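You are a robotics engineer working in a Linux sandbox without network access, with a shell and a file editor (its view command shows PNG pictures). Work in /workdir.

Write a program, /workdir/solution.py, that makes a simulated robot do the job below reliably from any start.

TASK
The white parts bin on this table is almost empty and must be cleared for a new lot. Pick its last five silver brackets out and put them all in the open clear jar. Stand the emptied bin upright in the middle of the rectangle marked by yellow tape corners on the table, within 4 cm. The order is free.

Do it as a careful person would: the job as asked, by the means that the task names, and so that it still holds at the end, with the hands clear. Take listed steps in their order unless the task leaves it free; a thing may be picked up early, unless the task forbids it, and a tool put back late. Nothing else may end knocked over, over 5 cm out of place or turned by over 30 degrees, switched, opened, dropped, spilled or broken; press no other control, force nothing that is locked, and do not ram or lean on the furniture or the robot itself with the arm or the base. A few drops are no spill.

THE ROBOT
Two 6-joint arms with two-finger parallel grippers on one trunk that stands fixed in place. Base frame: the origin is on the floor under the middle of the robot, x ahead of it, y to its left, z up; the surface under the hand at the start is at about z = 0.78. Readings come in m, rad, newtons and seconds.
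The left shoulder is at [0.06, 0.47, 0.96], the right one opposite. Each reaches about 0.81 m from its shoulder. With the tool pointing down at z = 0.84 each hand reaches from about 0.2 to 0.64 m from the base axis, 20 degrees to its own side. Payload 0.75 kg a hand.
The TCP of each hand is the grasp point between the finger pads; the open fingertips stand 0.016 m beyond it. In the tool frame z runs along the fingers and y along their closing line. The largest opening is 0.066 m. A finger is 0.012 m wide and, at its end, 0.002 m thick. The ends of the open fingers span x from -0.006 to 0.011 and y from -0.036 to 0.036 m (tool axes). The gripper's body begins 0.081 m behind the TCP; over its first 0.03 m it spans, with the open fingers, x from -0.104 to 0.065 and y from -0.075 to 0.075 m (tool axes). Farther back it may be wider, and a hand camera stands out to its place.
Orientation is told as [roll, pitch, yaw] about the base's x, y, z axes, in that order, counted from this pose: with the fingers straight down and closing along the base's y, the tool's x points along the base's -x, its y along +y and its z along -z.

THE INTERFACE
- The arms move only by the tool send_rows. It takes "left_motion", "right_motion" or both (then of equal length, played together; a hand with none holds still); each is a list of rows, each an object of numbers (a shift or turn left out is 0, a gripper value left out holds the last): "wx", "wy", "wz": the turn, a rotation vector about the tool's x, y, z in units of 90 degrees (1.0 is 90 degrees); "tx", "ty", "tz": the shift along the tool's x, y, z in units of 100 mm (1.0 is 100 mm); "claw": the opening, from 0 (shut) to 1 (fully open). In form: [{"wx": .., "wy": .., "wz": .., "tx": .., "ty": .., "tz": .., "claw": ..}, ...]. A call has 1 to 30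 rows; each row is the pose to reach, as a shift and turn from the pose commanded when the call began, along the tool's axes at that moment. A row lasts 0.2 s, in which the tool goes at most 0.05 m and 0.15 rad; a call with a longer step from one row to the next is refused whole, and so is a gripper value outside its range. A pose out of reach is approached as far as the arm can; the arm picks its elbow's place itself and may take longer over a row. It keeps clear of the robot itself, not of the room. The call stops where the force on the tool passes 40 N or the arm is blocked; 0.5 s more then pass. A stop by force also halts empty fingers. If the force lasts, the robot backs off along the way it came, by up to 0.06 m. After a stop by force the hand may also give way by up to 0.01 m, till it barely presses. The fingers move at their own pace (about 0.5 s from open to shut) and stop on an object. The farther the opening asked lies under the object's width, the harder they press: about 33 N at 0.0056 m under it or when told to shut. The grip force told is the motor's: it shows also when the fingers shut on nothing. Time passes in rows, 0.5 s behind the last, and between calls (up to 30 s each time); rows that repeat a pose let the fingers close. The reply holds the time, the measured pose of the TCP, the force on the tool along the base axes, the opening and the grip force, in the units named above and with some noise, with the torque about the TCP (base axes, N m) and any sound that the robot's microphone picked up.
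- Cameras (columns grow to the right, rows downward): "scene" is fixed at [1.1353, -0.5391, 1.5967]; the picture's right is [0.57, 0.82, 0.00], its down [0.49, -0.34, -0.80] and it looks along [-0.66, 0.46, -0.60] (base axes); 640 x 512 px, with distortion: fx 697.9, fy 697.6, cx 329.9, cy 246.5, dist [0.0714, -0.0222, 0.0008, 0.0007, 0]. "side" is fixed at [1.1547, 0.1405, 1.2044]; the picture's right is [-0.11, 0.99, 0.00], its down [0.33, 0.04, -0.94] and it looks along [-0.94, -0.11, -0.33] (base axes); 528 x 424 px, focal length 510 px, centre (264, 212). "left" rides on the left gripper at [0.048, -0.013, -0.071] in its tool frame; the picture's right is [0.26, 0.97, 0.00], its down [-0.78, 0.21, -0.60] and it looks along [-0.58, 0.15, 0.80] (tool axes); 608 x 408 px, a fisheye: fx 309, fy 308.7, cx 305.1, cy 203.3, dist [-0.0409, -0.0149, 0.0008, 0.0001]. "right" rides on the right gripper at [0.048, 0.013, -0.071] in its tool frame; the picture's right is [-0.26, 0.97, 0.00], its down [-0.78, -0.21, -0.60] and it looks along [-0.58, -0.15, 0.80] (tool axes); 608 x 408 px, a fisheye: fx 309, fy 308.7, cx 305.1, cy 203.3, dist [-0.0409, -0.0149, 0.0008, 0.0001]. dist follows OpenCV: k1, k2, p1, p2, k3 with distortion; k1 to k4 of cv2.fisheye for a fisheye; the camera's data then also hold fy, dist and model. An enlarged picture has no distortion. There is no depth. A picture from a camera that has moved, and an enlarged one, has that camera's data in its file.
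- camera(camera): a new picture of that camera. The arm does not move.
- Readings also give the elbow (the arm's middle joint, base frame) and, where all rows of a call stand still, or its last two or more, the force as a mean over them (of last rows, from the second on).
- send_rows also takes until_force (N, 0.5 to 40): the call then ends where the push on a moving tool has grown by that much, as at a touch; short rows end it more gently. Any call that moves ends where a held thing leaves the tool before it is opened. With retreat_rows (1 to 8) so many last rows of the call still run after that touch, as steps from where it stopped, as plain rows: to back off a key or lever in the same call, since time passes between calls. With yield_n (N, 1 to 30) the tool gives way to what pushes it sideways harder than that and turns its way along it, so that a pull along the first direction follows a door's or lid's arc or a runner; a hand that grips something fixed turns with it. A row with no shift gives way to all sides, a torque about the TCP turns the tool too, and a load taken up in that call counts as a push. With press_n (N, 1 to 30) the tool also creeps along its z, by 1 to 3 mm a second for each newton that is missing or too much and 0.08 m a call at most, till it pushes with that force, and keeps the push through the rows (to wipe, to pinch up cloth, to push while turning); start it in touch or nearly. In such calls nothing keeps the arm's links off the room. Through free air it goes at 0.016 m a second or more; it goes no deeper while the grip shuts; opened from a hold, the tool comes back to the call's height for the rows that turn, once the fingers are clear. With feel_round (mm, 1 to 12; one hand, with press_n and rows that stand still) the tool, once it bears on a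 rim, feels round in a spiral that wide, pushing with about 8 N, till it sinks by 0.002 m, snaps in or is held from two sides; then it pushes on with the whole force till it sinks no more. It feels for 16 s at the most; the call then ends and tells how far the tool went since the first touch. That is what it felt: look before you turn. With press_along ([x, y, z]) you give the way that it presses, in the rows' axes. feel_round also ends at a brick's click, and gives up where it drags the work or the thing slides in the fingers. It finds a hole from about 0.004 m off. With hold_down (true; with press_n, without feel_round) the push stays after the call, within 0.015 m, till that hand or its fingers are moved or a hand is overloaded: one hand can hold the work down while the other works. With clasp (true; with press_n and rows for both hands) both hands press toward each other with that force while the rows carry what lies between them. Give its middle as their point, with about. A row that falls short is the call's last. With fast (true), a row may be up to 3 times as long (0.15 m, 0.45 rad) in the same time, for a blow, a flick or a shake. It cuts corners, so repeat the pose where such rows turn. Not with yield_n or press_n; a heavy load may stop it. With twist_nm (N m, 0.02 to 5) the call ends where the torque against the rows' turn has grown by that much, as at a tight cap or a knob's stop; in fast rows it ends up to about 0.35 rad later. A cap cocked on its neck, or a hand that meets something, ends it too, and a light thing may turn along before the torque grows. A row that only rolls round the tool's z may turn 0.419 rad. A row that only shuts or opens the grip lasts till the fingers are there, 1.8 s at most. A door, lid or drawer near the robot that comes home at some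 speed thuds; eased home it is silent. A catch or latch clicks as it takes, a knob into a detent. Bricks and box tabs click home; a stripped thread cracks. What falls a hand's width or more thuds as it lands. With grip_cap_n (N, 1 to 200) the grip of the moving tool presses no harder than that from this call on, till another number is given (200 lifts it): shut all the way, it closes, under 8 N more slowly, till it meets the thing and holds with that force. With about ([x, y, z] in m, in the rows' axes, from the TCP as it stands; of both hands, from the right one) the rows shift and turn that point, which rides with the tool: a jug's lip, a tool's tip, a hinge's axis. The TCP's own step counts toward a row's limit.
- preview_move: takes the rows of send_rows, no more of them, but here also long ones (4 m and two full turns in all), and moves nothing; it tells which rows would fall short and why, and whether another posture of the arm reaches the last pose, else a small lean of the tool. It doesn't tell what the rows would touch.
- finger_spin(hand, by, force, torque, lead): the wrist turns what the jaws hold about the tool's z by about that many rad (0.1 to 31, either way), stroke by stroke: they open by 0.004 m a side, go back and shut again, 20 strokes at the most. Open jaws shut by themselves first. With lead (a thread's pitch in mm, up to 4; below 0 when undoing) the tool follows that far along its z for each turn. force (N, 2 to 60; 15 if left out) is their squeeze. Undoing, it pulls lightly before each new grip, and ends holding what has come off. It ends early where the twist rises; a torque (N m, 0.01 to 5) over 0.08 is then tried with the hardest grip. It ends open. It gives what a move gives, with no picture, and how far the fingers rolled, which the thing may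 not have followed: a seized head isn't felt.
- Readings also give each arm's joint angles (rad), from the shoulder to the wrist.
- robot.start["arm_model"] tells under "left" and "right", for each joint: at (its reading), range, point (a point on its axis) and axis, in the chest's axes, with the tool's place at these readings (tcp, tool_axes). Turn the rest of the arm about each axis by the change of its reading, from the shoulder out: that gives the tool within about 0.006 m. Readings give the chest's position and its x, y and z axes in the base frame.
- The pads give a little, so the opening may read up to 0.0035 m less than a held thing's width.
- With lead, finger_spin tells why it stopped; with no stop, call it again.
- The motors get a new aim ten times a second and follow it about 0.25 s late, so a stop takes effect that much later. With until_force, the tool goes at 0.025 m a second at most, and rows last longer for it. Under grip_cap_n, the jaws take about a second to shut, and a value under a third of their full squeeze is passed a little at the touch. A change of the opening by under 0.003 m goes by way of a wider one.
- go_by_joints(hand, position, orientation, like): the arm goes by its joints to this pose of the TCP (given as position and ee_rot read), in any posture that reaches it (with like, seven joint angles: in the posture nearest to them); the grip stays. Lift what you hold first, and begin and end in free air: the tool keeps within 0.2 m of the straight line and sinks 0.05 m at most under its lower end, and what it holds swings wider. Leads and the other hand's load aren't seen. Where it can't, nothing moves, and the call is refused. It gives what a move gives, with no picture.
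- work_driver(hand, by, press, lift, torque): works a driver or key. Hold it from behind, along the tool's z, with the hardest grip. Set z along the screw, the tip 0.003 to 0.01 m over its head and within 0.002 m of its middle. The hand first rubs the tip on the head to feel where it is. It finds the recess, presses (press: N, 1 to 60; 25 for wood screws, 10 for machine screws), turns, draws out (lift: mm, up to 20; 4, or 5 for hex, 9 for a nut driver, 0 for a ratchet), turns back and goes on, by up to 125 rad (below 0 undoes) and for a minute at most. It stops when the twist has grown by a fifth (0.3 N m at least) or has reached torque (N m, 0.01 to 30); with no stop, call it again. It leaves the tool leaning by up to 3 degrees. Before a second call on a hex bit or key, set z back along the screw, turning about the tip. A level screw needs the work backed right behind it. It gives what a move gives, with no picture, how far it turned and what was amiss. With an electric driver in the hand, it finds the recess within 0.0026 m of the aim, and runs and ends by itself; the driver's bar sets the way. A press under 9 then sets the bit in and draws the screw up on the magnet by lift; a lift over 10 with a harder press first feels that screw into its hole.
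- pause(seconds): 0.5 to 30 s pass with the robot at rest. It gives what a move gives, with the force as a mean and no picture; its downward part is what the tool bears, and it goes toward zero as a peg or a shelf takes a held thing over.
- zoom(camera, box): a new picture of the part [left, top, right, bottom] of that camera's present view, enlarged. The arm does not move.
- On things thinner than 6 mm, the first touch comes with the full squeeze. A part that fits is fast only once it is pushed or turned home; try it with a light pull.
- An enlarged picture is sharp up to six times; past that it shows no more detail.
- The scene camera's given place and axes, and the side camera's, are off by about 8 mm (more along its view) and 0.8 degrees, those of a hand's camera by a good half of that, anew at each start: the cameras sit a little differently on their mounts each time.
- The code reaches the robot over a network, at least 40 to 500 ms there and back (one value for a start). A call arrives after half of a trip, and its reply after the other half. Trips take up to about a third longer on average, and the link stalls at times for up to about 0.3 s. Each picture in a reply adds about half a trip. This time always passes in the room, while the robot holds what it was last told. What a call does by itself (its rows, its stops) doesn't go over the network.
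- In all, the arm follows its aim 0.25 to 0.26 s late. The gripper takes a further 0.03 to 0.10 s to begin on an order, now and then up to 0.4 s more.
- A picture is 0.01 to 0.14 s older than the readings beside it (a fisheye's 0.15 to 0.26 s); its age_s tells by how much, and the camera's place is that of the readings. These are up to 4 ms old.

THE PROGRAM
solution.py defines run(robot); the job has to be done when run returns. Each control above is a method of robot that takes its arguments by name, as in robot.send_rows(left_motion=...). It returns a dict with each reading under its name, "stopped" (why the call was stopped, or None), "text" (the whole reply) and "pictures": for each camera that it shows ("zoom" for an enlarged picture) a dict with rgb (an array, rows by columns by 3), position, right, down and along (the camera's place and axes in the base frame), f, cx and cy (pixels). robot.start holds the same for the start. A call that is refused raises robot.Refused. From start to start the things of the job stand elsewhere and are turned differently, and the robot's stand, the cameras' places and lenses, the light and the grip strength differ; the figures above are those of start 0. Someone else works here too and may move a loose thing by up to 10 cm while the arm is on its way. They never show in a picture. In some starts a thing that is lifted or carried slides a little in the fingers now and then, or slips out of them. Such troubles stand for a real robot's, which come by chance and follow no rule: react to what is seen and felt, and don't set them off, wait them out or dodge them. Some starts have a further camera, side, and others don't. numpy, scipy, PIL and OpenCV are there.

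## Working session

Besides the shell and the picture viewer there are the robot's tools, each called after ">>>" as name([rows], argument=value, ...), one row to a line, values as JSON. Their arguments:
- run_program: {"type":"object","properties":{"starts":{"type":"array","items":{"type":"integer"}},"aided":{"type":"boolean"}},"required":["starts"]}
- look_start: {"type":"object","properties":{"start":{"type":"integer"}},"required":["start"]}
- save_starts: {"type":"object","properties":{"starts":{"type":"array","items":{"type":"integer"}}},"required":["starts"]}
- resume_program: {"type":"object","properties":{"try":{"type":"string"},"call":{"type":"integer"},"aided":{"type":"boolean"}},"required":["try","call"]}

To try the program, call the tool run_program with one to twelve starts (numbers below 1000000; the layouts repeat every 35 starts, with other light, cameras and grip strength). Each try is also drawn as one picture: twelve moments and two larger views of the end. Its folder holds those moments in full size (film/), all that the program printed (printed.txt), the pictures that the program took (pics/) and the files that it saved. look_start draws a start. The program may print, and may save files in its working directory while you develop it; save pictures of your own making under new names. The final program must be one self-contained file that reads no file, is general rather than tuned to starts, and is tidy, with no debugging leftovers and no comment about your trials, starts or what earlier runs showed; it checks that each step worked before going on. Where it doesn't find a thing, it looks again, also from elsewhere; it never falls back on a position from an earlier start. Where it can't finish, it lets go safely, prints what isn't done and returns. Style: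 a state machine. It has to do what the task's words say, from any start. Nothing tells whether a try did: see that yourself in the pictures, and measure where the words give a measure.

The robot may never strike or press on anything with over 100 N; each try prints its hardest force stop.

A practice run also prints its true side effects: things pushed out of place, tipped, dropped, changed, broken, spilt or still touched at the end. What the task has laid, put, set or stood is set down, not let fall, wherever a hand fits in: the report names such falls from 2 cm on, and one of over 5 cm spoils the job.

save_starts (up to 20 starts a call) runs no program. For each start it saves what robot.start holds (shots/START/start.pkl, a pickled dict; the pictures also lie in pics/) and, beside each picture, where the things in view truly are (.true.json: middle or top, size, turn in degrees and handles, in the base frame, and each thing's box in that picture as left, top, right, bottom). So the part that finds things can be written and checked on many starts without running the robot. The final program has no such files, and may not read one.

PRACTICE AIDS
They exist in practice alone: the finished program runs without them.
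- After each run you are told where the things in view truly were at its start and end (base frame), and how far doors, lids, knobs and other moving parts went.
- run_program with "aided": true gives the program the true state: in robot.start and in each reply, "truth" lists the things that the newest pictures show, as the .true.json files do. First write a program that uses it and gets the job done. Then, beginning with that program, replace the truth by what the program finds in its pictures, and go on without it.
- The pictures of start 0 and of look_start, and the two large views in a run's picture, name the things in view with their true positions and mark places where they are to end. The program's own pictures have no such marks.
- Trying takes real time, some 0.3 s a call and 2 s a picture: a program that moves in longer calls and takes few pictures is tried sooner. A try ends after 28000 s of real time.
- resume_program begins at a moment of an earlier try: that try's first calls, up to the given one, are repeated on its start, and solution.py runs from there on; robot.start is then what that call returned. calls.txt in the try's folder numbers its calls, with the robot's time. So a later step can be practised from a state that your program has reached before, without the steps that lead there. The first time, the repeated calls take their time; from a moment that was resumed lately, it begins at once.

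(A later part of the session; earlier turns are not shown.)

View /workdir/runs/013_start9/film.png

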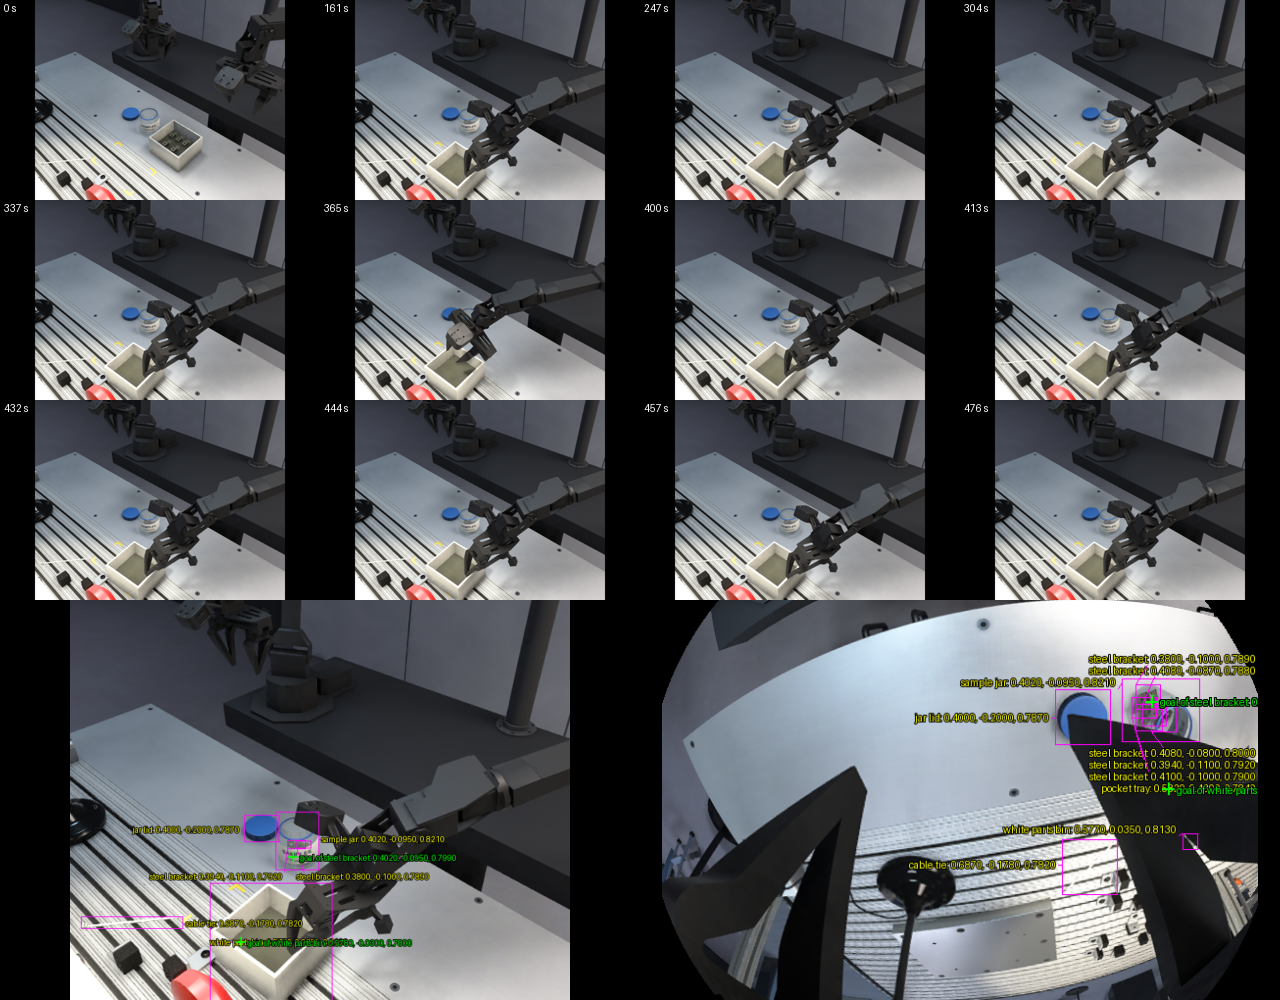

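```bash
cd /workdir && ls && wc -l src/*.py && cat build.sh && cat src/core.py
```

```text
__pycache__
build.sh
fitfinger.py
fitfinger2.py
fitshape.py
geo.py
lib.py
lib0.py
mont.py
mounts.pkl
pics
probe1.py
probe2.py
probe3.py
probe4.py
probe5.py
probe6.py
probe7.py
probe8.py
runs
shots
solution.py
src
start0
t1.py
t2.py
t3.py
t4.py
tab.py
v
  156 src/arm.py
   59 src/arm0.py
  299 src/core.py
  170 src/core0.py
   48 src/dev.py
  328 src/job.py
  171 src/see.py
 1231 total
cd /workdir && cat src/core.py src/see.py src/arm.py src/job.py src/dev.py $1 > solution.py && python3 -m py_compile solution.py
"""Empties the parts bin into the jar and moves the bin onto the tape marks.

The joint readings are some millimetres and degrees off, so every target is measured with a hand
camera against the fingertips. Things are found by matching models of their outlines. The bin's
tapered walls squeeze out of a pinch, so it is slid along the table with two fingertips.
"""
import collections
import copy
import itertools

import cv2
import numpy as np
from scipy.ndimage import map_coordinates
from scipy.spatial.transform import Rotation

# The workplace and the things of the job, in metres.
TABLE_Z = 0.78
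WORK_MIDDLE, WORK_REACH = np.array([0.45, 0.0, TABLE_Z]), 0.27
BRACKET_COUNT = 5
BRACKET_HALF = np.array([0.017, 0.007, 0.0045])
BIN_HALF = np.array([0.060, 0.0635])
BIN_MOUTH_HALF = np.array([0.0545, 0.0582])
BIN_FLOOR_HALF = np.array([0.0417, 0.0455])
BIN_HEIGHT, BIN_FLOOR = 0.066, 0.040
JAR_RADIUS, JAR_MOUTH, JAR_HEIGHT = 0.038, 0.027, 0.083
RING_RADIUS, RING_Z = 0.0305, 0.069
TAPE_HALF = np.array([0.056, 0.095])

# The robot. TIP is the point between the fingertips, from the TCP; WRIST is counted from TIP.
FULL_OPENING = 0.066
TIP = np.array([0.0028, 0.0, 0.016])
WRIST = np.array([-0.0028, 0.0, -0.216])
TOOL_DOWN = np.diag([-1.0, 1.0, -1.0])
UP = np.array([0.0, 0.0, 1.0])
UPPER_ARM, FOREARM = 0.306, 0.297
TRAVEL_Z = TABLE_Z + 0.145

# The bin is aimed BIN_SHORT before the tape's middle, as fixtures stand right behind the marks.
BIN_SHORT, BIN_NEAR = 0.007, 0.012
MOST_VISITS = 30


# Geometry

def turn(vector):
    return Rotation.from_rotvec(vector).as_matrix()


def turn_between(a, b):
    return Rotation.from_matrix(b @ a.T).as_rotvec()


def unit(v):
    return v / (np.linalg.norm(v, axis=-1, keepdims=True) + 1e-12)


def wrapped(angle, period=2 * np.pi):
    return (angle + period / 2) % period - period / 2


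def apart(a, b):
    """The level distance between points."""
    return np.linalg.norm((np.asarray(a) - b)[..., :2], axis=-1)


class Pose:
    """A position p and axes R. Calling it takes points from its own frame to the outer one."""

    def __init__(self, position, axes=np.eye(3)):
        self.p, self.R = np.array(position, float), np.array(axes, float)

    def __call__(self, points):
        return np.asarray(points) @ self.R.T + self.p

    def __matmul__(self, other):
        return Pose(self(other.p), self.R @ other.R)

    def __add__(self, shift):
        return Pose(self.p + shift, self.R)

    def inverse(self):
        return Pose(-self.R.T @ self.p, self.R.T)

    def nudged(self, step):
        return Pose(self.p + step[:3], turn(step[3:]) @ self.R)

    def at_height(self, z):
        return Pose([self.p[0], self.p[1], z], self.R)

    @property
    def yaw(self):
        return np.arctan2(self.R[1, 0], self.R[0, 0])


def turned_about(point, axes):
    return Pose(point - axes @ point, axes)


class Outline:
    """Points on a thing's edges, the way each edge runs, and the way to its brighter side."""

    def __init__(self, *parts):
        self.points, self.along, self.across = (np.vstack(column) for column in zip(*parts))


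def line(start, end, across, count):
    start, end = np.array(start, float), np.array(end, float)
    return np.linspace(start, end, count), np.tile(unit(end - start), (count, 1)), np.tile(across, (count, 1))


def circle(middle, radius, count):
    angles = np.arange(count) * 2 * np.pi / count
    outward = np.c_[np.cos(angles), np.sin(angles), np.zeros(count)]
    return middle + radius * outward, np.cross(UP, outward), outward


def rectangle(half, z, count):
    (a, b), k = half, 0.92
    return ([line((s * a, -k * b, z), (s * a, k * b, z), (s, 0, 0), count) for s in (-1, 1)]
            + [line((-k * a, s * b, z), (k * a, s * b, z), (0, s, 0), count) for s in (-1, 1)])


# Pictures

def sample(image, pixels, outside=np.nan):
    return map_coordinates(image, [pixels[..., 1], pixels[..., 0]], order=1, cval=outside)


class View:
    """A picture with its camera. clear marks the pixels that the robot's own hand doesn't hide."""

    def __init__(self, picture):
        self.lens, self.rgb = picture, picture["rgb"].astype(np.float32)
        axes = np.array([picture["right"], picture["down"], picture["along"]]).T
        self.pose = Pose(picture["position"], Rotation.from_matrix(axes).as_matrix())
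        self.shading = np.log(cv2.GaussianBlur(self.rgb.mean(2), (0, 0), 0.8) + 25)
        self.clear = np.ones(self.shading.shape, np.float32)
        self.hand = None

    def project(self, points):
        local = (np.asarray(points) - self.pose.p) @ self.pose.R
        x, y, z = local[..., 0], local[..., 1], local[..., 2]
        lens = self.lens
        if lens.get("model") == "fisheye":
            r = np.hypot(x, y) + 1e-12
            angle = np.minimum(np.arctan2(r, z), 1.5)
            scale = angle * np.polyval([*lens["dist"][::-1], 1], angle ** 2) / r
            a, b = x * scale, y * scale
        else:
            a, b = x / np.maximum(z, 1e-3), y / np.maximum(z, 1e-3)
            if "dist" in lens:
                k1, k2, p1, p2, k3 = lens["dist"]
                r2 = np.minimum(a * a + b * b, 1.5)
                scale = np.polyval([k3, k2, k1, 1], r2)
                a, b = (a * scale + 2 * p1 * a * b + p2 * (r2 + 2 * a * a),
                        b * scale + p1 * (r2 + 2 * b * b) + 2 * p2 * a * b)
        return np.stack([lens["cx"] + lens["f"] * a, lens["cy"] + lens.get("fy", lens["f"]) * b], -1)

    def shows(self, points):
        return sample(self.clear, self.project(points), 0.0) > 0.99

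    def pixel_size(self, point):
        return np.linalg.norm(point - self.pose.p) / self.lens["f"]

    def moved(self, change):
        other = copy.copy(self)
        other.pose = change @ self.pose
        other.hand = self.hand and change @ self.hand
        return other

    def without(self, points):
        """The view with the hull of these points hidden."""
        other = copy.copy(self)
        other.clear = self.clear.copy()
        cv2.fillConvexPoly(other.clear, cv2.convexHull(self.project(points).round().astype(np.int32)), 0.0)
        return other

    def tint(self, weights, width):
        """How much more of a colour the streaks under width pixels have than their surroundings."""
        rgb = cv2.GaussianBlur(self.rgb, (0, 0), 0.7)
        colour = rgb @ np.float32(weights) / (rgb.mean(2) + 40)
        size = int(width) | 1
        return cv2.morphologyEx(colour, cv2.MORPH_TOPHAT, cv2.getStructuringElement(cv2.MORPH_ELLIPSE, (size, size)))


class Search:
    """Slides shapes over a square of the table and scores them on the picture as seen from above.

    response turns the picture, mapped onto a level plane, into the field that the shapes sum up.
    """

    def __init__(self, view, image, response, middle, reach, size, cell):
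        self.view, self.response, self.middle, self.cell = view, response, middle, cell
        self.image = cv2.GaussianBlur(image, (0, 0), max(0.3, 0.4 * cell / view.pixel_size(middle)))
        self.steps, self.margin = int(reach / cell), int(size / cell) + 2
        self.fields = {}
        self.best = np.full((2 * self.steps + 1,) * 2, -1.0, np.float32)
        self.winner = np.zeros(self.best.shape, int)
        self.shapes = []

    def field(self, level):
        if level not in self.fields:
            n = self.steps + self.margin
            grid = np.mgrid[-n:n + 1, -n:n + 1, level:level + 1][..., 0].transpose(1, 2, 0)
            pixels = self.view.project(self.middle + grid * [self.cell, self.cell, 0.001]).astype(np.float32)
            patch = cv2.remap(self.image, pixels, None, cv2.INTER_LINEAR, borderMode=cv2.BORDER_REPLICATE)
            self.fields[level] = self.response(patch, cv2.remap(self.view.clear, pixels, None, cv2.INTER_LINEAR) > 0.99)
        return self.fields[level]

    def add(self, pose, points, weights):
        """Tries a shape in this pose, counted from the square's middle, at every place."""
        points, n = pose(points), len(self.best)
        total = 0
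        for (i, j), level, weight in zip(np.rint(points[:, :2] / self.cell).astype(int) + self.margin,
                                         np.rint(points[:, 2] * 500).astype(int) * 2, weights.tolist()):
            total += weight * self.field(level)[i:i + n, j:j + n]
        score = total.real / len(points)
        self.winner[score > self.best] = len(self.shapes)
        self.best = np.maximum(self.best, score)
        self.shapes.append(pose)

    def add_edges(self, pose, outline, visible, order):
        """Order 1 asks for edges that are brighter on the outline's side, order 2 for any edges."""
        along, across = outline.along[visible] @ pose.R.T, outline.across[visible] @ pose.R.T
        sight = self.view.pose.p - self.middle
        along = along - along[:, 2:] * sight / sight[2]
        normals = along[:, 1] - 1j * along[:, 0]
        normals *= np.where(normals.real * across[:, 0] + normals.imag * across[:, 1] < 0, -1, 1)
        self.add(pose, outline.points[visible], np.conj(normals / (abs(normals) + 1e-9)) ** order)

    def peaks(self, count, spacing):
        best = self.best.copy()
        cells = np.indices(best.shape).transpose(1, 2, 0)
        for _ in range(count):
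            top = np.unravel_index(best.argmax(), best.shape)
            shift = np.r_[(np.array(top) - self.steps) * self.cell, 0]
            yield float(best[top]), self.shapes[self.winner[top]] + self.middle + shift
            best[apart(cells, top) * self.cell < spacing] = -1


def edge_response(order, faint, blur):
    def response(patch, clear):
        gx, gy = np.gradient(patch)
        slope = np.hypot(gx, gy) + 1e-9
        field = ((gx + 1j * gy) / slope) ** order * clear * slope / (slope + faint)
        return cv2.GaussianBlur(field.real, (0, 0), blur) + 1j * cv2.GaussianBlur(field.imag, (0, 0), blur)
    return response


def colour_response(full, slack):
    def response(patch, clear):
        field = cv2.dilate(np.clip(patch / full, 0, 1) * clear, np.ones((slack, slack), np.uint8))
        field = cv2.GaussianBlur(field, (0, 0), 1.0)
        return field - cv2.blur(field, (6 * slack + 1,) * 2)
    return response


def edge_normals(view, outline, pose):
    pixels = view.project(pose(outline.points))
    along = view.project(pose(outline.points + 1e-4 * outline.along)) - pixels
    across = view.project(pose(outline.points + 1e-4 * outline.across)) - pixels
    normals = unit(along[:, ::-1] * [-1, 1])
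    return pixels, normals * np.sign((normals * across).sum(1))[:, None]


def fit_outline(view, image, outline, guess, spread, reaches, visible=None, ridge=False, least=0.03):
    """Pulls an outline onto the image's edges or ridges, looking so many pixels far in each round.

    spread is how far the guess may be off in its six freedoms. Gives the pose, which points lie on
    an edge, and which points the picture can show at all.
    """
    pose, spread = guess, np.array(spread, float)
    for reach in reaches:
        pixels, normals = edge_normals(view, outline, pose)
        offsets = np.arange(-reach - 1, reach + 1.01, 0.25)
        probes = pixels[:, None] + offsets[:, None] * normals[:, None]
        profile = sample(image, probes)
        signal = np.nan_to_num(profile[:, 4:-4] if ridge else profile[:, 8:] - profile[:, :-8])
        signal *= sample(view.clear, probes[:, 4:-4], 0.0) > 0.99
        offsets = offsets[4:-4]
        best = (signal * (1 - 0.5 * (offsets / reach) ** 2)).argmax(1)
        near = np.abs(offsets - offsets[best][:, None]) <= (reach if ridge else 1.25)
        peak = (signal * near).max(1)
        mass = np.maximum(signal * near - (0.5 if ridge else 0.7) * peak[:, None], 0) + 1e-9
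        targets = pixels + ((mass * offsets).sum(1) / mass.sum(1))[:, None] * normals
        seen = view.shows(pose(outline.points)) & (visible(pose) if visible else True)
        weights = seen * (peak > least) * np.clip(peak / (3 * least), 0, 1)

        def misses(at):
            return ((view.project(at(outline.points)) - targets) * normals).sum(1)

        for _ in range(4):
            miss = misses(pose)
            slope = np.array([misses(pose.nudged(1e-5 * e)) - miss for e in np.eye(6)]).T / 1e-5
            w = weights / (1 + (miss / (0.25 * reach)) ** 2)
            drift = np.r_[pose.p - guess.p, turn_between(guess.R, pose.R)]
            pose = pose.nudged(-np.linalg.solve(slope.T @ (w[:, None] * slope) + np.diag(spread ** -2),
                                                slope.T @ (w * miss) + drift / spread ** 2))
    return pose, (weights > 0) & (np.abs(misses(pose)) < (2.0 if ridge else 1.2)), seen
```

```bash
cd /workdir && cat src/see.py
```

```text
# Finding the things

BIN_OUTLINE = Outline(*rectangle(BIN_FLOOR_HALF, BIN_FLOOR, 20), *rectangle(BIN_MOUTH_HALF, BIN_HEIGHT, 20))
RING_OUTLINE = Outline(circle(RING_Z * UP, RING_RADIUS, 72))


def headings(step, span):
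    return [Pose(np.zeros(3), turn(yaw * UP)) for yaw in np.radians(np.arange(-span / 2, span / 2, step))]


def doubt(view):
    """How far a thing's pose in this view may be from a level pose on the table."""
    return [0.01, 0.01, 0.008, 0.04, 0.04, 0.1] if view.hand else [0.01, 0.01, 0.003, 0.008, 0.008, 0.1]


def over_bin_wall(view, pose, points):
    """Which points, given in the bin's frame, the camera sees through the bin's mouth."""
    eye = pose.inverse()(view.pose.p)
    at_rim = points + (eye - points) * ((BIN_HEIGHT - points[:, 2:]) / (eye[2] - points[:, 2:]))
    return (points[:, 2] >= BIN_HEIGHT) | (np.abs(at_rim[:, :2]) < BIN_MOUTH_HALF - 0.0025).all(1)


def find_bin(view, middle, reach):
    """The bin's pose at the middle of its underside, or None."""
    search = Search(view, view.shading, edge_response(1, 0.03, 0.8), middle, reach, 0.08, 0.002)
    for pose in headings(6, 180):
        search.add_edges(pose, BIN_OUTLINE, over_bin_wall(view, pose + middle, BIN_OUTLINE.points), 1)
    scale = max(1.0, 0.002 / view.pixel_size(middle))
    reaches = [max(2, k * scale) for k in (3.5, 2.5, 1.5)] + [3, 2]
    found, most = None, 0
    for (_, guess), quarter in itertools.product(search.peaks(4, 0.012), (0, np.pi / 2)):
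        pose, good, seen = fit_outline(view, view.shading, BIN_OUTLINE, guess.nudged(np.r_[0, 0, 0, quarter * UP]),
                                       doubt(view), reaches, lambda at: over_bin_wall(view, at, BIN_OUTLINE.points))
        merit = good.sum() - 0.5 * (seen & ~good).sum()
        if merit > most and pose.R[2, 2] > 0.98 and abs(pose.p[2] - middle[2]) < 0.03:
            found, most = pose, merit
            DBG['bin'] = (good.sum(), seen.sum(), good.reshape(8, -1).sum(1))
    return found if most > 45 else None


def find_jar(view, middle, reach):
    """The jar's pose at the middle of its underside, found by the blue ring on its neck, or None."""
    size = view.pixel_size(middle + RING_Z * UP)
    blue = view.tint([-0.75, -0.25, 1], 0.012 / size)
    search = Search(view, blue, colour_response(0.2, 3), middle, reach, RING_RADIUS, 0.002)
    search.add(Pose(np.zeros(3)), RING_OUTLINE.points, np.ones(len(RING_OUTLINE.points)))
    reaches = [max(3, k / size) for k in (0.008, 0.005, 0.004, 0.003)]
    found, most = None, 0
    for _, guess in search.peaks(4, 0.012):
        pose, good, seen = fit_outline(view, blue, RING_OUTLINE, guess, doubt(view), reaches, ridge=True, least=0.06)
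        merit = good.sum() - 0.5 * (seen & ~good).sum()
        if merit > most and pose.R[2, 2] > 0.98 and abs(pose(RING_Z * UP)[2] - RING_Z - middle[2]) < 0.025:
            found, most = pose, merit
            DBG['jar'] = (good.sum(), seen.sum())
    return found if most > 20 else None


def find_tape(view, middle, reach):
    """The middle of the rectangle that the yellow corners mark, or None. Its x runs along the short sides."""
    x, y = TAPE_HALF - 0.0033
    corner = np.r_[np.linspace((x, y, 0), (x - 0.013, y, 0), 5), np.linspace((x, y - 0.003, 0), (x, y - 0.021, 0), 7)]
    points = np.vstack([corner * (a, b, 1) for a in (-1, 1) for b in (-1, 1)])
    yellow = view.tint([0.4, 0.6, -1], 0.022 / view.pixel_size(middle))
    search = Search(view, yellow, colour_response(0.15, 3), middle, reach, 0.11, 0.002)
    for pose in headings(2, 180):
        search.add(pose, points, np.ones(len(points)))
    _, pose = next(search.peaks(1, 0.0))
    cells = np.rint((pose(points) - middle)[:, :2] / search.cell).astype(int) + search.steps + search.margin
    corners = search.field(0)[cells[:, 0], cells[:, 1]].reshape(4, -1).mean(1)
    DBG['tape'] = corners
    return pose if (corners > 0.25).sum() >= 3 else None


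def finger_outline(opening):
    parts = []
    for s in (-1, 1):
        y = opening / 2
        parts += [line((-0.0034, s * y, 0), (0.0033, s * y, 0), (0, -s, 1), 6),
                  line((0.0053, s * (y + 0.003), -0.002), (0.0115, s * (y + 0.0152), -0.032), (1, -0.3 * s, 0.3), 12),
                  line((-0.0056, s * (y + 0.0002), -0.002), (-0.0208, s * (y + 0.0043), -0.045), (-0.3, -s, 0), 12)]
    return Outline(*parts)


def finger_sections(opening):
    """Corner points of cuts through both fingers, from the tips to the hand: fingers by cuts by corners."""
    cuts = [(0.0, -0.0049, 0.0048, 0.0, 0.0022), (-0.042, -0.0198, 0.0137, 0.003, 0.0195),
            (-0.056, -0.025, 0.029, 0.004, 0.022), (-0.076, -0.025, 0.029, 0.004, 0.022)]
    corners = np.array([[[(x, side * (opening / 2 + y), z) for x in (x0, x1) for y in (y0, y1)]
                         for z, x0, x1, y0, y1 in cuts] for side in (-1, 1)])
    return np.concatenate([np.linspace(corners[:, i], corners[:, i + 1], n, endpoint=i == 2, axis=1)
                           for i, n in enumerate((14, 3, 3))], axis=1)


def find_fingers(view, opening):
    """Where the fingertips truly are in a hand camera's view, or None."""
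    outline = finger_outline(opening)
    _, normals = edge_normals(view, outline, view.hand)
    shifts = np.mgrid[-15:16:1.5, -15:16:1.5, -18:19:2].reshape(3, -1).T * 0.001
    pixels = view.project(view.hand(outline.points + shifts[:, None]))
    image = cv2.GaussianBlur(view.shading, (0, 0), 2)
    rise = np.nan_to_num(sample(image, pixels + 4 * normals) - sample(image, pixels - 4 * normals))
    guess = view.hand @ Pose(shifts[np.clip(rise, -1, 0.7).mean(1).argmax()])
    pose, good, _ = fit_outline(view, view.shading, outline, guess, [0.004] * 3 + [0.006] * 3, (6, 4, 3, 2))
    DBG['fingers'] = good.mean()
    return pose if good.mean() > 0.7 else None


def hide_fingers(view, opening):
    hidden = np.zeros(view.clear.shape, np.uint8)
    for finger in view.project(view.hand(finger_sections(opening))).round().astype(np.int32):
        for a, b in zip(finger, finger[1:]):
            cv2.fillConvexPoly(hidden, cv2.convexHull(np.r_[a, b]), 1)
    rows, columns = np.indices(hidden.shape)
    hidden[np.hypot(columns - view.lens["cx"], rows - view.lens["cy"]) > 0.98 * view.lens["f"]] = 1
    view.clear = 1 - cv2.dilate(hidden, np.ones((7, 7), np.uint8)).astype(np.float32)


# A bracket is a Z of three plates; each is given by its lowest and highest corner.
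BRACKET_PLATES = np.array([[(-17, -7, -4.5), (1, 7, -2.5)], [(-1, -7, -4.5), (1, 7, 4.5)],
                           [(-1, -7, 2.5), (17, 7, 4.5)]]) * 0.001


def bracket_outline(on_side):
    """Its parts all have the same number of points."""
    if on_side:
        parts = [line((s * 15, y, s * z), (s * 2, y, s * z), UP, 8) for s in (-1, 1) for z in (2.5, 4.5) for y in (-7, 7)]
        parts += [line((x, -5, z), (x, 5, z), UP, 8) for x, z in ((-17, -3.5), (-1, 4.5), (1, -4.5), (17, 3.5))]
    else:
        plates = ((-1, -2.5), (1, 4.5))
        parts = [line((s * 14, y, z), (s * 3, y, z), UP, 8) for s, z in plates for y in (-7, 7)]
        parts += [line((s * 17, -4.5, z), (s * 17, 4.5, z), UP, 8) for s, z in plates]
        parts += [circle((s * 10, 0, z), 2.4, 8) for s, z in plates]
        parts += [line((0, -6, 4.5), (0, 6, 4.5), UP, 8)]
    outline = Outline(*parts)
    outline.points = outline.points * 0.001
    return outline


BRACKET_RESTS = [(Pose(0.0045 * UP, turn([0, tilt, 0])), bracket_outline(False)) for tilt in (0, 0.41)]
BRACKET_RESTS += [(Pose(0.007 * UP, turn([roll, 0, 0])), bracket_outline(True)) for roll in (np.pi / 2, -np.pi / 2)]


def unhidden_by_plates(points, eye):
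    """Which points of a bracket its own plates leave in sight."""
    way = unit(eye - points) + 1e-9
    ends = (BRACKET_PLATES[:, :, None] + np.array([1e-4, -1e-4])[:, None, None] - points) / way
    enters, leaves = ends.min(1).max(2), ends.max(1).min(2)
    return ~((leaves > enters) & (leaves > 0.001)).any(0)


def box_corners(half):
    return np.array(list(itertools.product((-1, 1), repeat=3))) * half


def find_brackets(view, middle, reach, most, least=0.42):
    """The poses of up to so many brackets on the level surface round middle, the clearest first."""
    found = []
    while len(found) < most:
        search = Search(view, view.shading, edge_response(2, 0.02, 0.7), middle, reach, 0.02, 0.0007)
        for (rest, outline), heading in itertools.product(BRACKET_RESTS, headings(7.5, 360)):
            pose = heading @ rest
            search.add_edges(pose, outline, unhidden_by_plates(outline.points, pose.inverse()(view.pose.p - middle)), 2)
        score, pose = next(search.peaks(1, 0.0))
        DBG.setdefault('brackets', []).append((score, pose))
        if score < least:
            break
        found.append(pose)
        view = view.without(pose(box_corners(BRACKET_HALF + 0.0005)))
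    return found
```

```bash
cd /workdir && cat src/arm.py
```

```text
# Moving

def leaning(heading, pitch, roll=0.0):
    """Tool axes that face the heading, with the fingertips tipped ahead by pitch and to the left by roll."""
    return turn(heading * UP) @ turn([roll, 0, 0]) @ turn([0, -pitch, 0]) @ TOOL_DOWN


def hand_points(opening):
    """Points all over the fingers and the underside of the gripper, counted from the fingertips."""
    body = np.mgrid[-0.107:0.063:9j, -0.075:0.075:9j, -0.097:-0.096:1j].reshape(3, -1).T
    camera = np.mgrid[0.03:0.07:3j, -0.035:0.035:4j, -0.076:-0.075:1j].reshape(3, -1).T
    return np.vstack([finger_sections(opening).reshape(-1, 3), body, camera])


class Arm:
    """An arm with its camera. Its poses are those of the point between the fingertips.

    skew is the turn from the hand's axes as they are read to its true ones.
    """

    def __init__(self, robot, side):
        self.robot, self.side, self.reply = robot, side, robot.start
        self.shoulder = np.add(robot.start["chest position"], robot.start["arm_model"][side]["point"][1])
        self.skew = np.eye(3)
        self.command = self.hand
        self.told_mount = self.hand.inverse() @ View(robot.start["pictures"][side]).pose
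        self.mount, self.calibrated = self.told_mount, False

    @property
    def hand(self):
        axes = Rotation.from_euler("xyz", self.reply[self.side + "_ee_rot"]).as_matrix() @ TOOL_DOWN
        return Pose(self.reply[self.side + "_position"] + axes @ TIP, self.skew @ axes)

    @property
    def opening(self):
        return self.reply[self.side + "_grip_width"]

    @property
    def holds(self):
        return self.opening > 0.0015

    def bearing(self, point):
        return np.arctan2(point[1] - self.shoulder[1], point[0] - self.shoulder[0])

    def strain(self, pose):
        """How awkward a pose is: 0 for an easy one, infinite where the arm can't take it."""
        wrist = pose(WRIST) - self.shoulder
        stretch = np.linalg.norm(wrist)
        if not 0.25 < stretch < 0.585:
            return np.inf
        droop = np.arccos((stretch ** 2 + FOREARM ** 2 - UPPER_ARM ** 2) / (2 * stretch * FOREARM))
        forearm = turn(droop * unit(np.cross(UP, wrist))) @ unit(wrist)
        straight_wrist = forearm @ pose.R[:, 2] > np.cos(0.22)
        twisted = abs(wrapped(pose.yaw + np.pi - self.bearing(pose.p))) > 2.0
        if straight_wrist or twisted:
            return np.inf
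        return np.arccos(np.clip(-pose.R[2, 2], -1, 1)) ** 2 + 150 * max(0.0, stretch - 0.54) ** 2

    def correct(self, axes):
        """Takes it that the hand is truly turned by this much more than was thought."""
        self.skew = axes @ self.skew
        self.command = Pose(self.command.p, axes @ self.command.R)

    def rows(self, poses, opening):
        def tcp(pose):
            return Pose(pose.p, self.skew.T @ pose.R) @ Pose(-TIP)

        origin, rows = tcp(self.command).inverse(), []
        for pose in poses:
            local = origin @ tcp(pose)
            values = np.r_[local.p * 10, Rotation.from_matrix(local.R).as_rotvec() / (np.pi / 2)]
            rows.append(dict(zip(("tx", "ty", "tz", "wx", "wy", "wz"), values.tolist())))
            if opening is not None:
                rows[-1]["claw"] = float(opening / FULL_OPENING)
        return rows

    def move(self, *goals, opening=None, step=0.03, rest=0):
        """Commands straight lines through the goals, then rests. Tells whether nothing cut that short."""
        path, start = [], self.command
        for goal in goals:
            change = np.r_[goal.p - start.p, turn_between(start.R, goal.R)]
            count = int(np.ceil(max(np.linalg.norm(change[:3]) / step, np.linalg.norm(change[3:]) / 0.13)))
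            path += [start.nudged(change * (i + 1) / count) for i in range(count)]
            start = goal
        path += [start] * rest
        for first in range(0, len(path), 30):
            part = path[first:first + 30]
            self.reply = self.robot.send_rows(**{self.side + "_motion": self.rows(part, opening)})
            self.command = part[-1]
            if self.reply["stopped"] or "out of reach" in self.reply["text"]:
                self.command = self.hand
                return False
        return True

    def grip(self, opening):
        self.move(opening=opening, rest=2)

    def settle(self, goal, tolerance, tries=4, step=0.012):
        """Goes the last way by the readings, as the soft joints trail the command."""
        for _ in range(tries):
            miss = goal.p - self.hand.p
            if np.linalg.norm(miss) < tolerance:
                break
            lead = self.command.p - self.hand.p - np.clip(0.15 * miss * UP, -0.004, 0)
            if not self.move(Pose(goal.p + np.clip(lead, -0.014, 0.03), goal.R), step=step):
                return False
        return True

    def rise(self, step=0.03):
        """Goes straight up till the fingertips are well above the jar."""
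        for _ in range(3):
            if self.hand.p[2] > TRAVEL_Z - 0.025:
                return True
            if not self.move(self.command.at_height(max(TRAVEL_Z + 0.005, self.command.p[2] + 0.015)), step=step):
                return False
        return False

    def withdraw(self, aside):
        """Leaves a thing upward and aside. A hand that starts to rise sags toward its shoulder."""
        self.move(Pose(self.hand.p + aside + 0.035 * UP, self.command.R), step=0.02)
        return self.rise()

    def travel(self, goal, opening=None):
        """Goes over everything on the table to the goal and comes to rest there."""
        above = goal.at_height(max(goal.p[2], TRAVEL_Z))
        return self.rise() and self.move(above, goal, opening=opening, rest=2)

    def viewpoint(self, point, distance, swing=0.0):
        """The easiest pose whose camera has the point ahead of the fingers, or None."""
        spot = self.mount.p + distance * unit(np.array([-0.31, -2 * self.mount.p[1], 1.0]))
        poses = [Pose(point - axes @ spot, axes) for axes in
                 (leaning(share * self.bearing(point) + swing, pitch) for share in (0.3, 1) for pitch in np.arange(0, 0.8, 0.1))]
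        best = min((pose for pose in poses if pose.p[2] > TRAVEL_Z - 0.035), key=self.strain, default=None)
        return best if best and self.strain(best) < np.inf else None

    def picture(self):
        view = View(self.robot.camera(camera=self.side)["pictures"][self.side])
        read = view.pose @ self.told_mount.inverse()
        view.hand = Pose(read.p, self.skew @ read.R)
        view.pose = view.hand @ self.mount
        return view

    def look(self):
        view = self.picture()
        hide_fingers(view, self.opening)
        return view

    def calibrate(self):
        """Finds how the camera sits on the hand from the outline of the open fingers."""
        view = self.picture()
        fingers = find_fingers(view, self.opening)
        if fingers:
            self.mount, self.calibrated = fingers.inverse() @ view.pose, True
        return self.calibrated
```

```bash
cd /workdir && cat src/job.py
```

```text
# Keeping clear

def clear_of_bin(points, pose):
    local = pose.inverse()(points)
    side, z = np.abs(local[:, :2]), local[:, 2:]
    share = np.clip((z - BIN_FLOOR) / (BIN_HEIGHT - BIN_FLOOR), 0, 1)
    inside = 0.9 * (BIN_FLOOR_HALF + share * (BIN_MOUTH_HALF - BIN_FLOOR_HALF) - side).min(1)
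    return np.max([inside, (side - BIN_HALF).max(1), z[:, 0] - BIN_HEIGHT], axis=0).min()


def clear_of_jar(points, pose):
    radius, z = apart(points, pose.p), points[:, 2] - pose.p[2]
    outer = np.where(z < RING_Z - 0.004, JAR_RADIUS, RING_RADIUS + 0.002)
    return np.max([radius - outer, JAR_MOUTH - radius, z - JAR_HEIGHT], axis=0).min()


def clear_of_bracket(points, pose):
    return (np.abs(pose.inverse()(points)) - BRACKET_HALF).max(1).min()


def bin_route(start, goal, jar):
    """Corners of the best way for the bin past the jar, in straight legs along the tape's axes."""
    begin, obstacle = goal.inverse()(start.p)[:2], goal.inverse()(jar.p)[:2]
    routes = []
    for axis, stop in itertools.product((0, 1), np.arange(-0.2, 0.2, 0.02)):
        for value in (stop, begin[axis], 0.0):
            first, second = begin.copy(), np.zeros(2)
            first[axis] = second[axis] = value
            corners = [begin]
            for corner in (first, second, np.zeros(2)):
                if np.abs(corner - corners[-1]).max() > BIN_NEAR:
                    corners.append(np.where(np.abs(corner - corners[-1]) > BIN_NEAR, corner, corners[-1]))
            routes.append(np.array(corners))

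    def cost(corners):
        legs = np.diff(corners, axis=0)
        total = np.abs(legs).sum() + 0.05 * len(legs) + 0.1 * ((legs[:, 0] < 0) | (legs[:, 1] > 0)).sum()
        for a, b in zip(corners, corners[1:]):
            gap = np.linalg.norm(np.maximum(np.abs(obstacle - np.linspace(a, b, 20)) - BIN_HALF, 0), axis=1).min()
            total += 40 * max(0.0, JAR_RADIUS + 0.006 - gap) + 10 * max(0.0, b[0] - BIN_NEAR)
        return total

    return [goal(np.r_[corner, 0]) for corner in min(routes, key=cost)]


# The job

class Job:
    """The state machine. Each state is a method that returns the next state."""

    def __init__(self, robot):
        self.robot = robot
        self.arm, self.idle = Arm(robot, "left"), Arm(robot, "right")
        self.fixed = {name: np.zeros(3) for name in ("scene", "side") if name in robot.start["pictures"]}
        self.table = TABLE_Z
        self.bin = self.jar = self.goal = self.lost_at = None
        self.bracket, self.others, self.surface, self.leg = None, [], None, None
        self.in_jar, self.bin_empty, self.bin_placed = 0, False, False
        self.visits = collections.Counter()

    def run(self):
        state = self.prepare
        while state:
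            self.visits[state.__name__] += 1
            TRACE(self, state)
            state = state() if self.visits[state.__name__] <= MOST_VISITS else self.finish

    # Looking

    def fixed_view(self, name):
        return View(self.robot.camera(camera=name)["pictures"][name]).moved(Pose(self.fixed[name]))

    def fixed_views(self):
        return map(self.fixed_view, self.fixed)

    def hand_views(self, point, distance=0.225, opening=FULL_OPENING):
        for swing, farther in ((0, 1), (0.6, 1.1), (-0.6, 1.3)):
            pose = self.arm.viewpoint(point, distance * farther, swing)
            if pose and self.arm.travel(pose, opening):
                yield self.arm.look()

    def all_views(self, opening=FULL_OPENING):
        yield from self.fixed_views()
        for shift in ((0, 0), (-0.07, 0.1), (0.1, 0), (-0.07, -0.1)):
            yield from itertools.islice(self.hand_views(self.on_table(WORK_MIDDLE + np.r_[shift, 0]), 0.33, opening), 1)

    def on_table(self, point):
        return np.array([point[0], point[1], self.table])

    def find(self, finder, views, middle=WORK_MIDDLE, reach=WORK_REACH):
        return next(filter(None, (finder(view, self.on_table(middle), reach) for view in views)), None)

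    def look_into_bin(self):
        """Views of the bin from above, each one levelled by the bin itself."""
        for view in self.hand_views(self.bin(BIN_FLOOR * UP)):
            found = find_bin(view, self.on_table(self.bin.p), 0.13)
            if not found:
                self.bin = self.find(find_bin, self.fixed_views()) or self.bin
                continue
            levelling = turn(np.cross(found.R[:, 2], UP))
            change = turned_about(view.hand.p, levelling)
            self.arm.correct(levelling)
            self.bin = change @ found
            self.table = self.bin.p[2]
            yield view.moved(change)

    # States

    def prepare(self):
        self.idle.travel(Pose(self.idle.shoulder + [0.24, 0.14, 0.08], TOOL_DOWN))
        for x, y in ((0.33, 0.22), (0.36, 0.3), (0.3, 0.12)):
            self.arm.travel(Pose([x, y, TRAVEL_Z + 0.02], TOOL_DOWN), FULL_OPENING)
            if self.arm.calibrate():
                break
        return self.survey

    def survey(self):
        """Finds bin, jar and tape, and brings the cameras to agree by the bin."""
        self.bin = self.find(find_bin, self.all_views())
        view = self.bin and next(self.look_into_bin(), None)
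        if not view:
            return self.survey if self.visits["survey"] < 3 else self.finish
        seen = {name: find_bin(self.fixed_view(name), self.bin.p, 0.05) for name in self.fixed}
        twists = [wrapped(pose.yaw - self.bin.yaw, np.pi / 2) for pose in seen.values() if pose]
        if twists:
            self.arm.correct(turn(np.mean(twists) * UP))
            self.bin = turned_about(view.hand.p, turn(np.mean(twists) * UP)) @ self.bin
        for name, pose in seen.items():
            self.fixed[name] += self.bin.p - pose.p if pose else 0
        self.jar = self.find(find_jar, self.all_views())
        tape = self.find(find_tape, self.all_views())
        if tape:
            self.goal = Pose(tape.p, turn(wrapped(tape.yaw, np.pi / 2) * UP)) @ Pose([-BIN_SHORT, 0, 0])
        if not (self.jar and tape):
            return self.survey if self.visits["survey"] < 3 else self.finish
        return self.choose_bracket

    def choose_bracket(self):
        empty_views = 0
        for view in self.look_into_bin():
            floor = self.bin(BIN_FLOOR * UP)
            found = find_brackets(view, floor, 0.042, BRACKET_COUNT)
            TRACE(self, 'brackets', view, floor)
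            if found:
                self.bracket, self.others, self.surface = found[0], found[1:], floor[2]
                return self.approach
            empty_views += 1
            if self.in_jar >= BRACKET_COUNT:
                break
        if not empty_views:
            return self.survey
        self.bin_empty = True
        return self.search_table

    def search_table(self):
        """Looks for brackets that slipped out of the fingers, from where they were lost outward."""
        if self.in_jar < BRACKET_COUNT:
            centre = self.on_table(self.lost_at if self.lost_at is not None else self.jar.p)
            spots = [centre + (x, y, 0) for x, y in itertools.product(np.arange(-2, 3) * 0.08, repeat=2)]
            for spot in sorted(spots, key=lambda spot: apart(spot, centre))[:13]:
                for view in itertools.islice(self.hand_views(spot), 1):
                    view = view.without(self.bin(box_corners([*BIN_HALF, BIN_HEIGHT / 2]) + BIN_HEIGHT / 2 * UP))
                    view = view.without(self.jar(np.vstack([circle(z * UP, JAR_RADIUS, 16)[0] for z in (0, RING_Z)])))
                    found = find_brackets(view, spot, 0.05, 2, 0.5)
                    TRACE(self, 'table', view, spot)
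                    if found:
                        self.bracket, self.others, self.surface = found[0], found[1:], self.table
                        return self.approach
        return self.finish if self.bin_placed else self.plan_push

    def plan_grasp(self):
        """The pose and opening that take the bracket across its middle with most room for the hand."""
        bracket, best, lowest = self.bracket, None, np.inf
        across = 0.009 if abs(bracket.R[2, 1]) > 0.5 else 0.014
        for flip, pitch, roll, gap in itertools.product((0, np.pi), (-0.15, 0, 0.1, 0.2, 0.3, 0.45, 0.6),
                                                        (0, -0.12, 0.12, -0.25, 0.25), (0.009, 0.006)):
            axes, points = leaning(bracket.yaw + flip, pitch, roll), hand_points(across + gap)
            height = self.surface + 0.001 - (points @ axes[2]).min()
            for along, aside in itertools.product((0, -0.005, 0.005), (0, -0.0015, 0.0015)):
                pose = Pose(bracket.p + turn(bracket.yaw * UP) @ [along, aside, 0], axes).at_height(height)
                cost = (self.arm.strain(pose.at_height(TRAVEL_Z - 0.03)) + 2 * roll ** 2
                        + 30 * (abs(along) + 0.009 - gap) + 60 * abs(aside))
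                if cost < lowest:
                    placed = pose(points)
                    room = min(clear_of_bin(placed, self.bin), clear_of_jar(placed, self.jar),
                               *(clear_of_bracket(placed, other) + 0.001 for other in self.others))
                    cost += 100 * max(0.0, 0.003 - room)
                    if cost < lowest:
                        best, lowest = (pose, across + gap), cost
        return best

    def approach(self):
        """Hovers just over the bracket and measures it once more from there."""
        plan = self.plan_grasp()
        if not plan:
            return self.choose_bracket
        pose, opening = plan
        if not self.arm.travel(pose + 0.04 * UP, opening):
            return self.choose_bracket
        view, spot = self.arm.look(), np.r_[self.bracket.p[:2], self.surface]
        found = find_brackets(view, spot, 0.007, 1)
        TRACE(self, 'hover', view, spot)
        if not found or abs(wrapped(found[0].yaw - self.bracket.yaw, np.pi)) > 0.3:
            return self.choose_bracket
        self.grasp = pose + (found[0].p - self.bracket.p) * [1, 1, 0]
        return self.pick

    def pick(self):
        arm = self.arm
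        if not (arm.settle(self.grasp + 0.014 * UP, 0.002, 3) and arm.settle(self.grasp, 0.0012, 3)):
            return self.choose_bracket
        TRACE(self, 'down')
        if arm.hand.p[2] > self.grasp.p[2] + 0.005:
            return self.choose_bracket
        arm.grip(0)
        if not arm.holds:
            arm.grip(0.02)
            return self.choose_bracket
        arm.rise(step=0.02)
        return self.carry if arm.holds else self.choose_bracket

    def plan_release(self):
        """The pose that has the fingertips in the jar's mouth, or None where the jar is out of reach."""
        heading = self.arm.bearing(self.jar.p)
        mouth = self.jar(JAR_HEIGHT * UP)
        axes = min((leaning(heading, pitch) for pitch in np.arange(0.1, 0.8, 0.04)),
                   key=lambda axes: self.arm.strain(Pose(mouth + 0.02 * UP, axes)))
        if self.arm.strain(Pose(mouth + 0.02 * UP, axes)) == np.inf:
            return None
        return Pose(mouth + 0.007 * axes[:, 2] * [1, 1, 0] - 0.008 * UP, axes)

    def carry(self):
        """Brings the bracket over the jar and measures the jar's mouth from there."""
        arm, pose = self.arm, self.plan_release()
        if not pose:
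            return self.finish
        hover = pose + 0.032 * UP
        arrived = arm.settle(hover, 0.003, 2) if apart(arm.hand.p, hover.p) < 0.03 else arm.travel(hover)
        if not arm.holds:
            self.lost_at = arm.hand.p
            return self.choose_bracket
        if not arrived:
            return self.carry
        view = arm.look()
        found = find_jar(view, self.on_table(self.jar.p), 0.03)
        TRACE(self, 'jar', view, found)
        if not found:
            self.jar = self.find(find_jar, self.all_views(None)) or self.jar
            return self.carry if arm.holds else self.choose_bracket
        self.jar = Pose(found(RING_Z * UP) - RING_Z * UP)
        return self.release if apart(self.jar.p, arm.hand.p) < 0.018 else self.carry

    def release(self):
        arm, pose = self.arm, self.plan_release()
        arrived = pose and arm.settle(pose + 0.02 * UP, 0.003, 2) and arm.settle(pose, 0.003, 2)
        TRACE(self, 'mouth', pose)
        if arm.holds and (not arrived or apart(arm.hand.p, pose.p) > 0.006):
            arm.rise()
            return self.carry
        arm.grip(arm.opening + 0.007)
        self.in_jar += 1
        arm.withdraw(0.004 * turn(arm.bearing(arm.hand.p) * UP)[:, 0])
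        return self.choose_bracket

    def plan_push(self):
        """Looks where the bin stands, and plans the next leg of its way."""
        self.arm.rise()
        found = self.find(find_bin, self.all_views())
        if not found:
            return self.finish
        self.bin = found
        self.jar = self.find(find_jar, self.fixed_views()) or self.jar
        route = bin_route(self.bin, self.goal, self.jar)
        self.bin_placed = apart(self.bin.p, self.goal.p) < 0.03
        if len(route) < 2:
            return self.finish
        way = unit(route[1] - route[0])
        along_x = abs(way @ self.goal.R[:, 0]) > 0.7
        heading = self.goal.yaw - (0 if along_x else np.pi / 2)
        span = np.abs(way @ self.bin.R)[:2]
        if way @ turn(heading * UP)[:, 0] > 0:
            opening, height = FULL_OPENING, 0.032
            start, end = route[0] - way * (span @ BIN_HALF + 0.022), route[1] - way * (BIN_HALF[span.argmax()] + 0.004)
        else:
            opening, height = 0.04, BIN_FLOOR + 0.013
            start, end = route[0], route[1] + way * (BIN_FLOOR_HALF[span.argmax()] - 0.006)
        start, end = self.on_table(start) + height * UP, self.on_table(end) + height * UP

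        def cost(axes):
            poses = [Pose(point, axes) for point in np.linspace(start, end, 6)]
            room = min(clear_of_jar(pose(hand_points(opening)), self.jar) for pose in poses)
            return max(self.arm.strain(pose + 0.03 * UP) for pose in poses) + 100 * max(0.0, 0.008 - room)

        axes = min((leaning(heading, pitch, roll) for pitch in (0.42, 0.55, 0.7) for roll in np.arange(-0.45, 0.46, 0.075)), key=cost)
        if cost(axes) == np.inf:
            return self.finish
        self.leg = Pose(start, axes), Pose(end, axes), opening
        return self.push

    def push(self):
        """Sets two fingertips against one wall of the bin and slides it one leg."""
        arm, (start, end, opening) = self.arm, self.leg
        way = unit(end.p - start.p)
        if not arm.travel(start.at_height(self.table + BIN_HEIGHT + 0.03), opening):
            return self.plan_push
        found = self.find(find_bin, self.fixed_views(), self.bin.p, 0.03) or find_bin(arm.look(), self.on_table(self.bin.p), 0.03)
        if not found or apart(found.p, self.bin.p) > 0.01 or not arm.settle(start, 0.004, 2):
            return self.plan_push
        for _ in range(12):
            left = (end.p - arm.hand.p) @ way
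            if left < 0.003 or not arm.settle(end + -way * max(0.0, left - 0.06), 0.0, 1, step=0.008):
                break
        arm.withdraw(-0.03 * way)
        return self.plan_push

    def finish(self):
        self.arm.rise()
        if self.in_jar < BRACKET_COUNT or not self.bin_empty:
            print(f"Not done: {self.in_jar} of {BRACKET_COUNT} brackets are known to be in the jar.")
        if not self.bin_placed:
            print("Not done: the bin is not known to stand between the tape marks.")
        return None


def run(robot):
    Job(robot).run()
```

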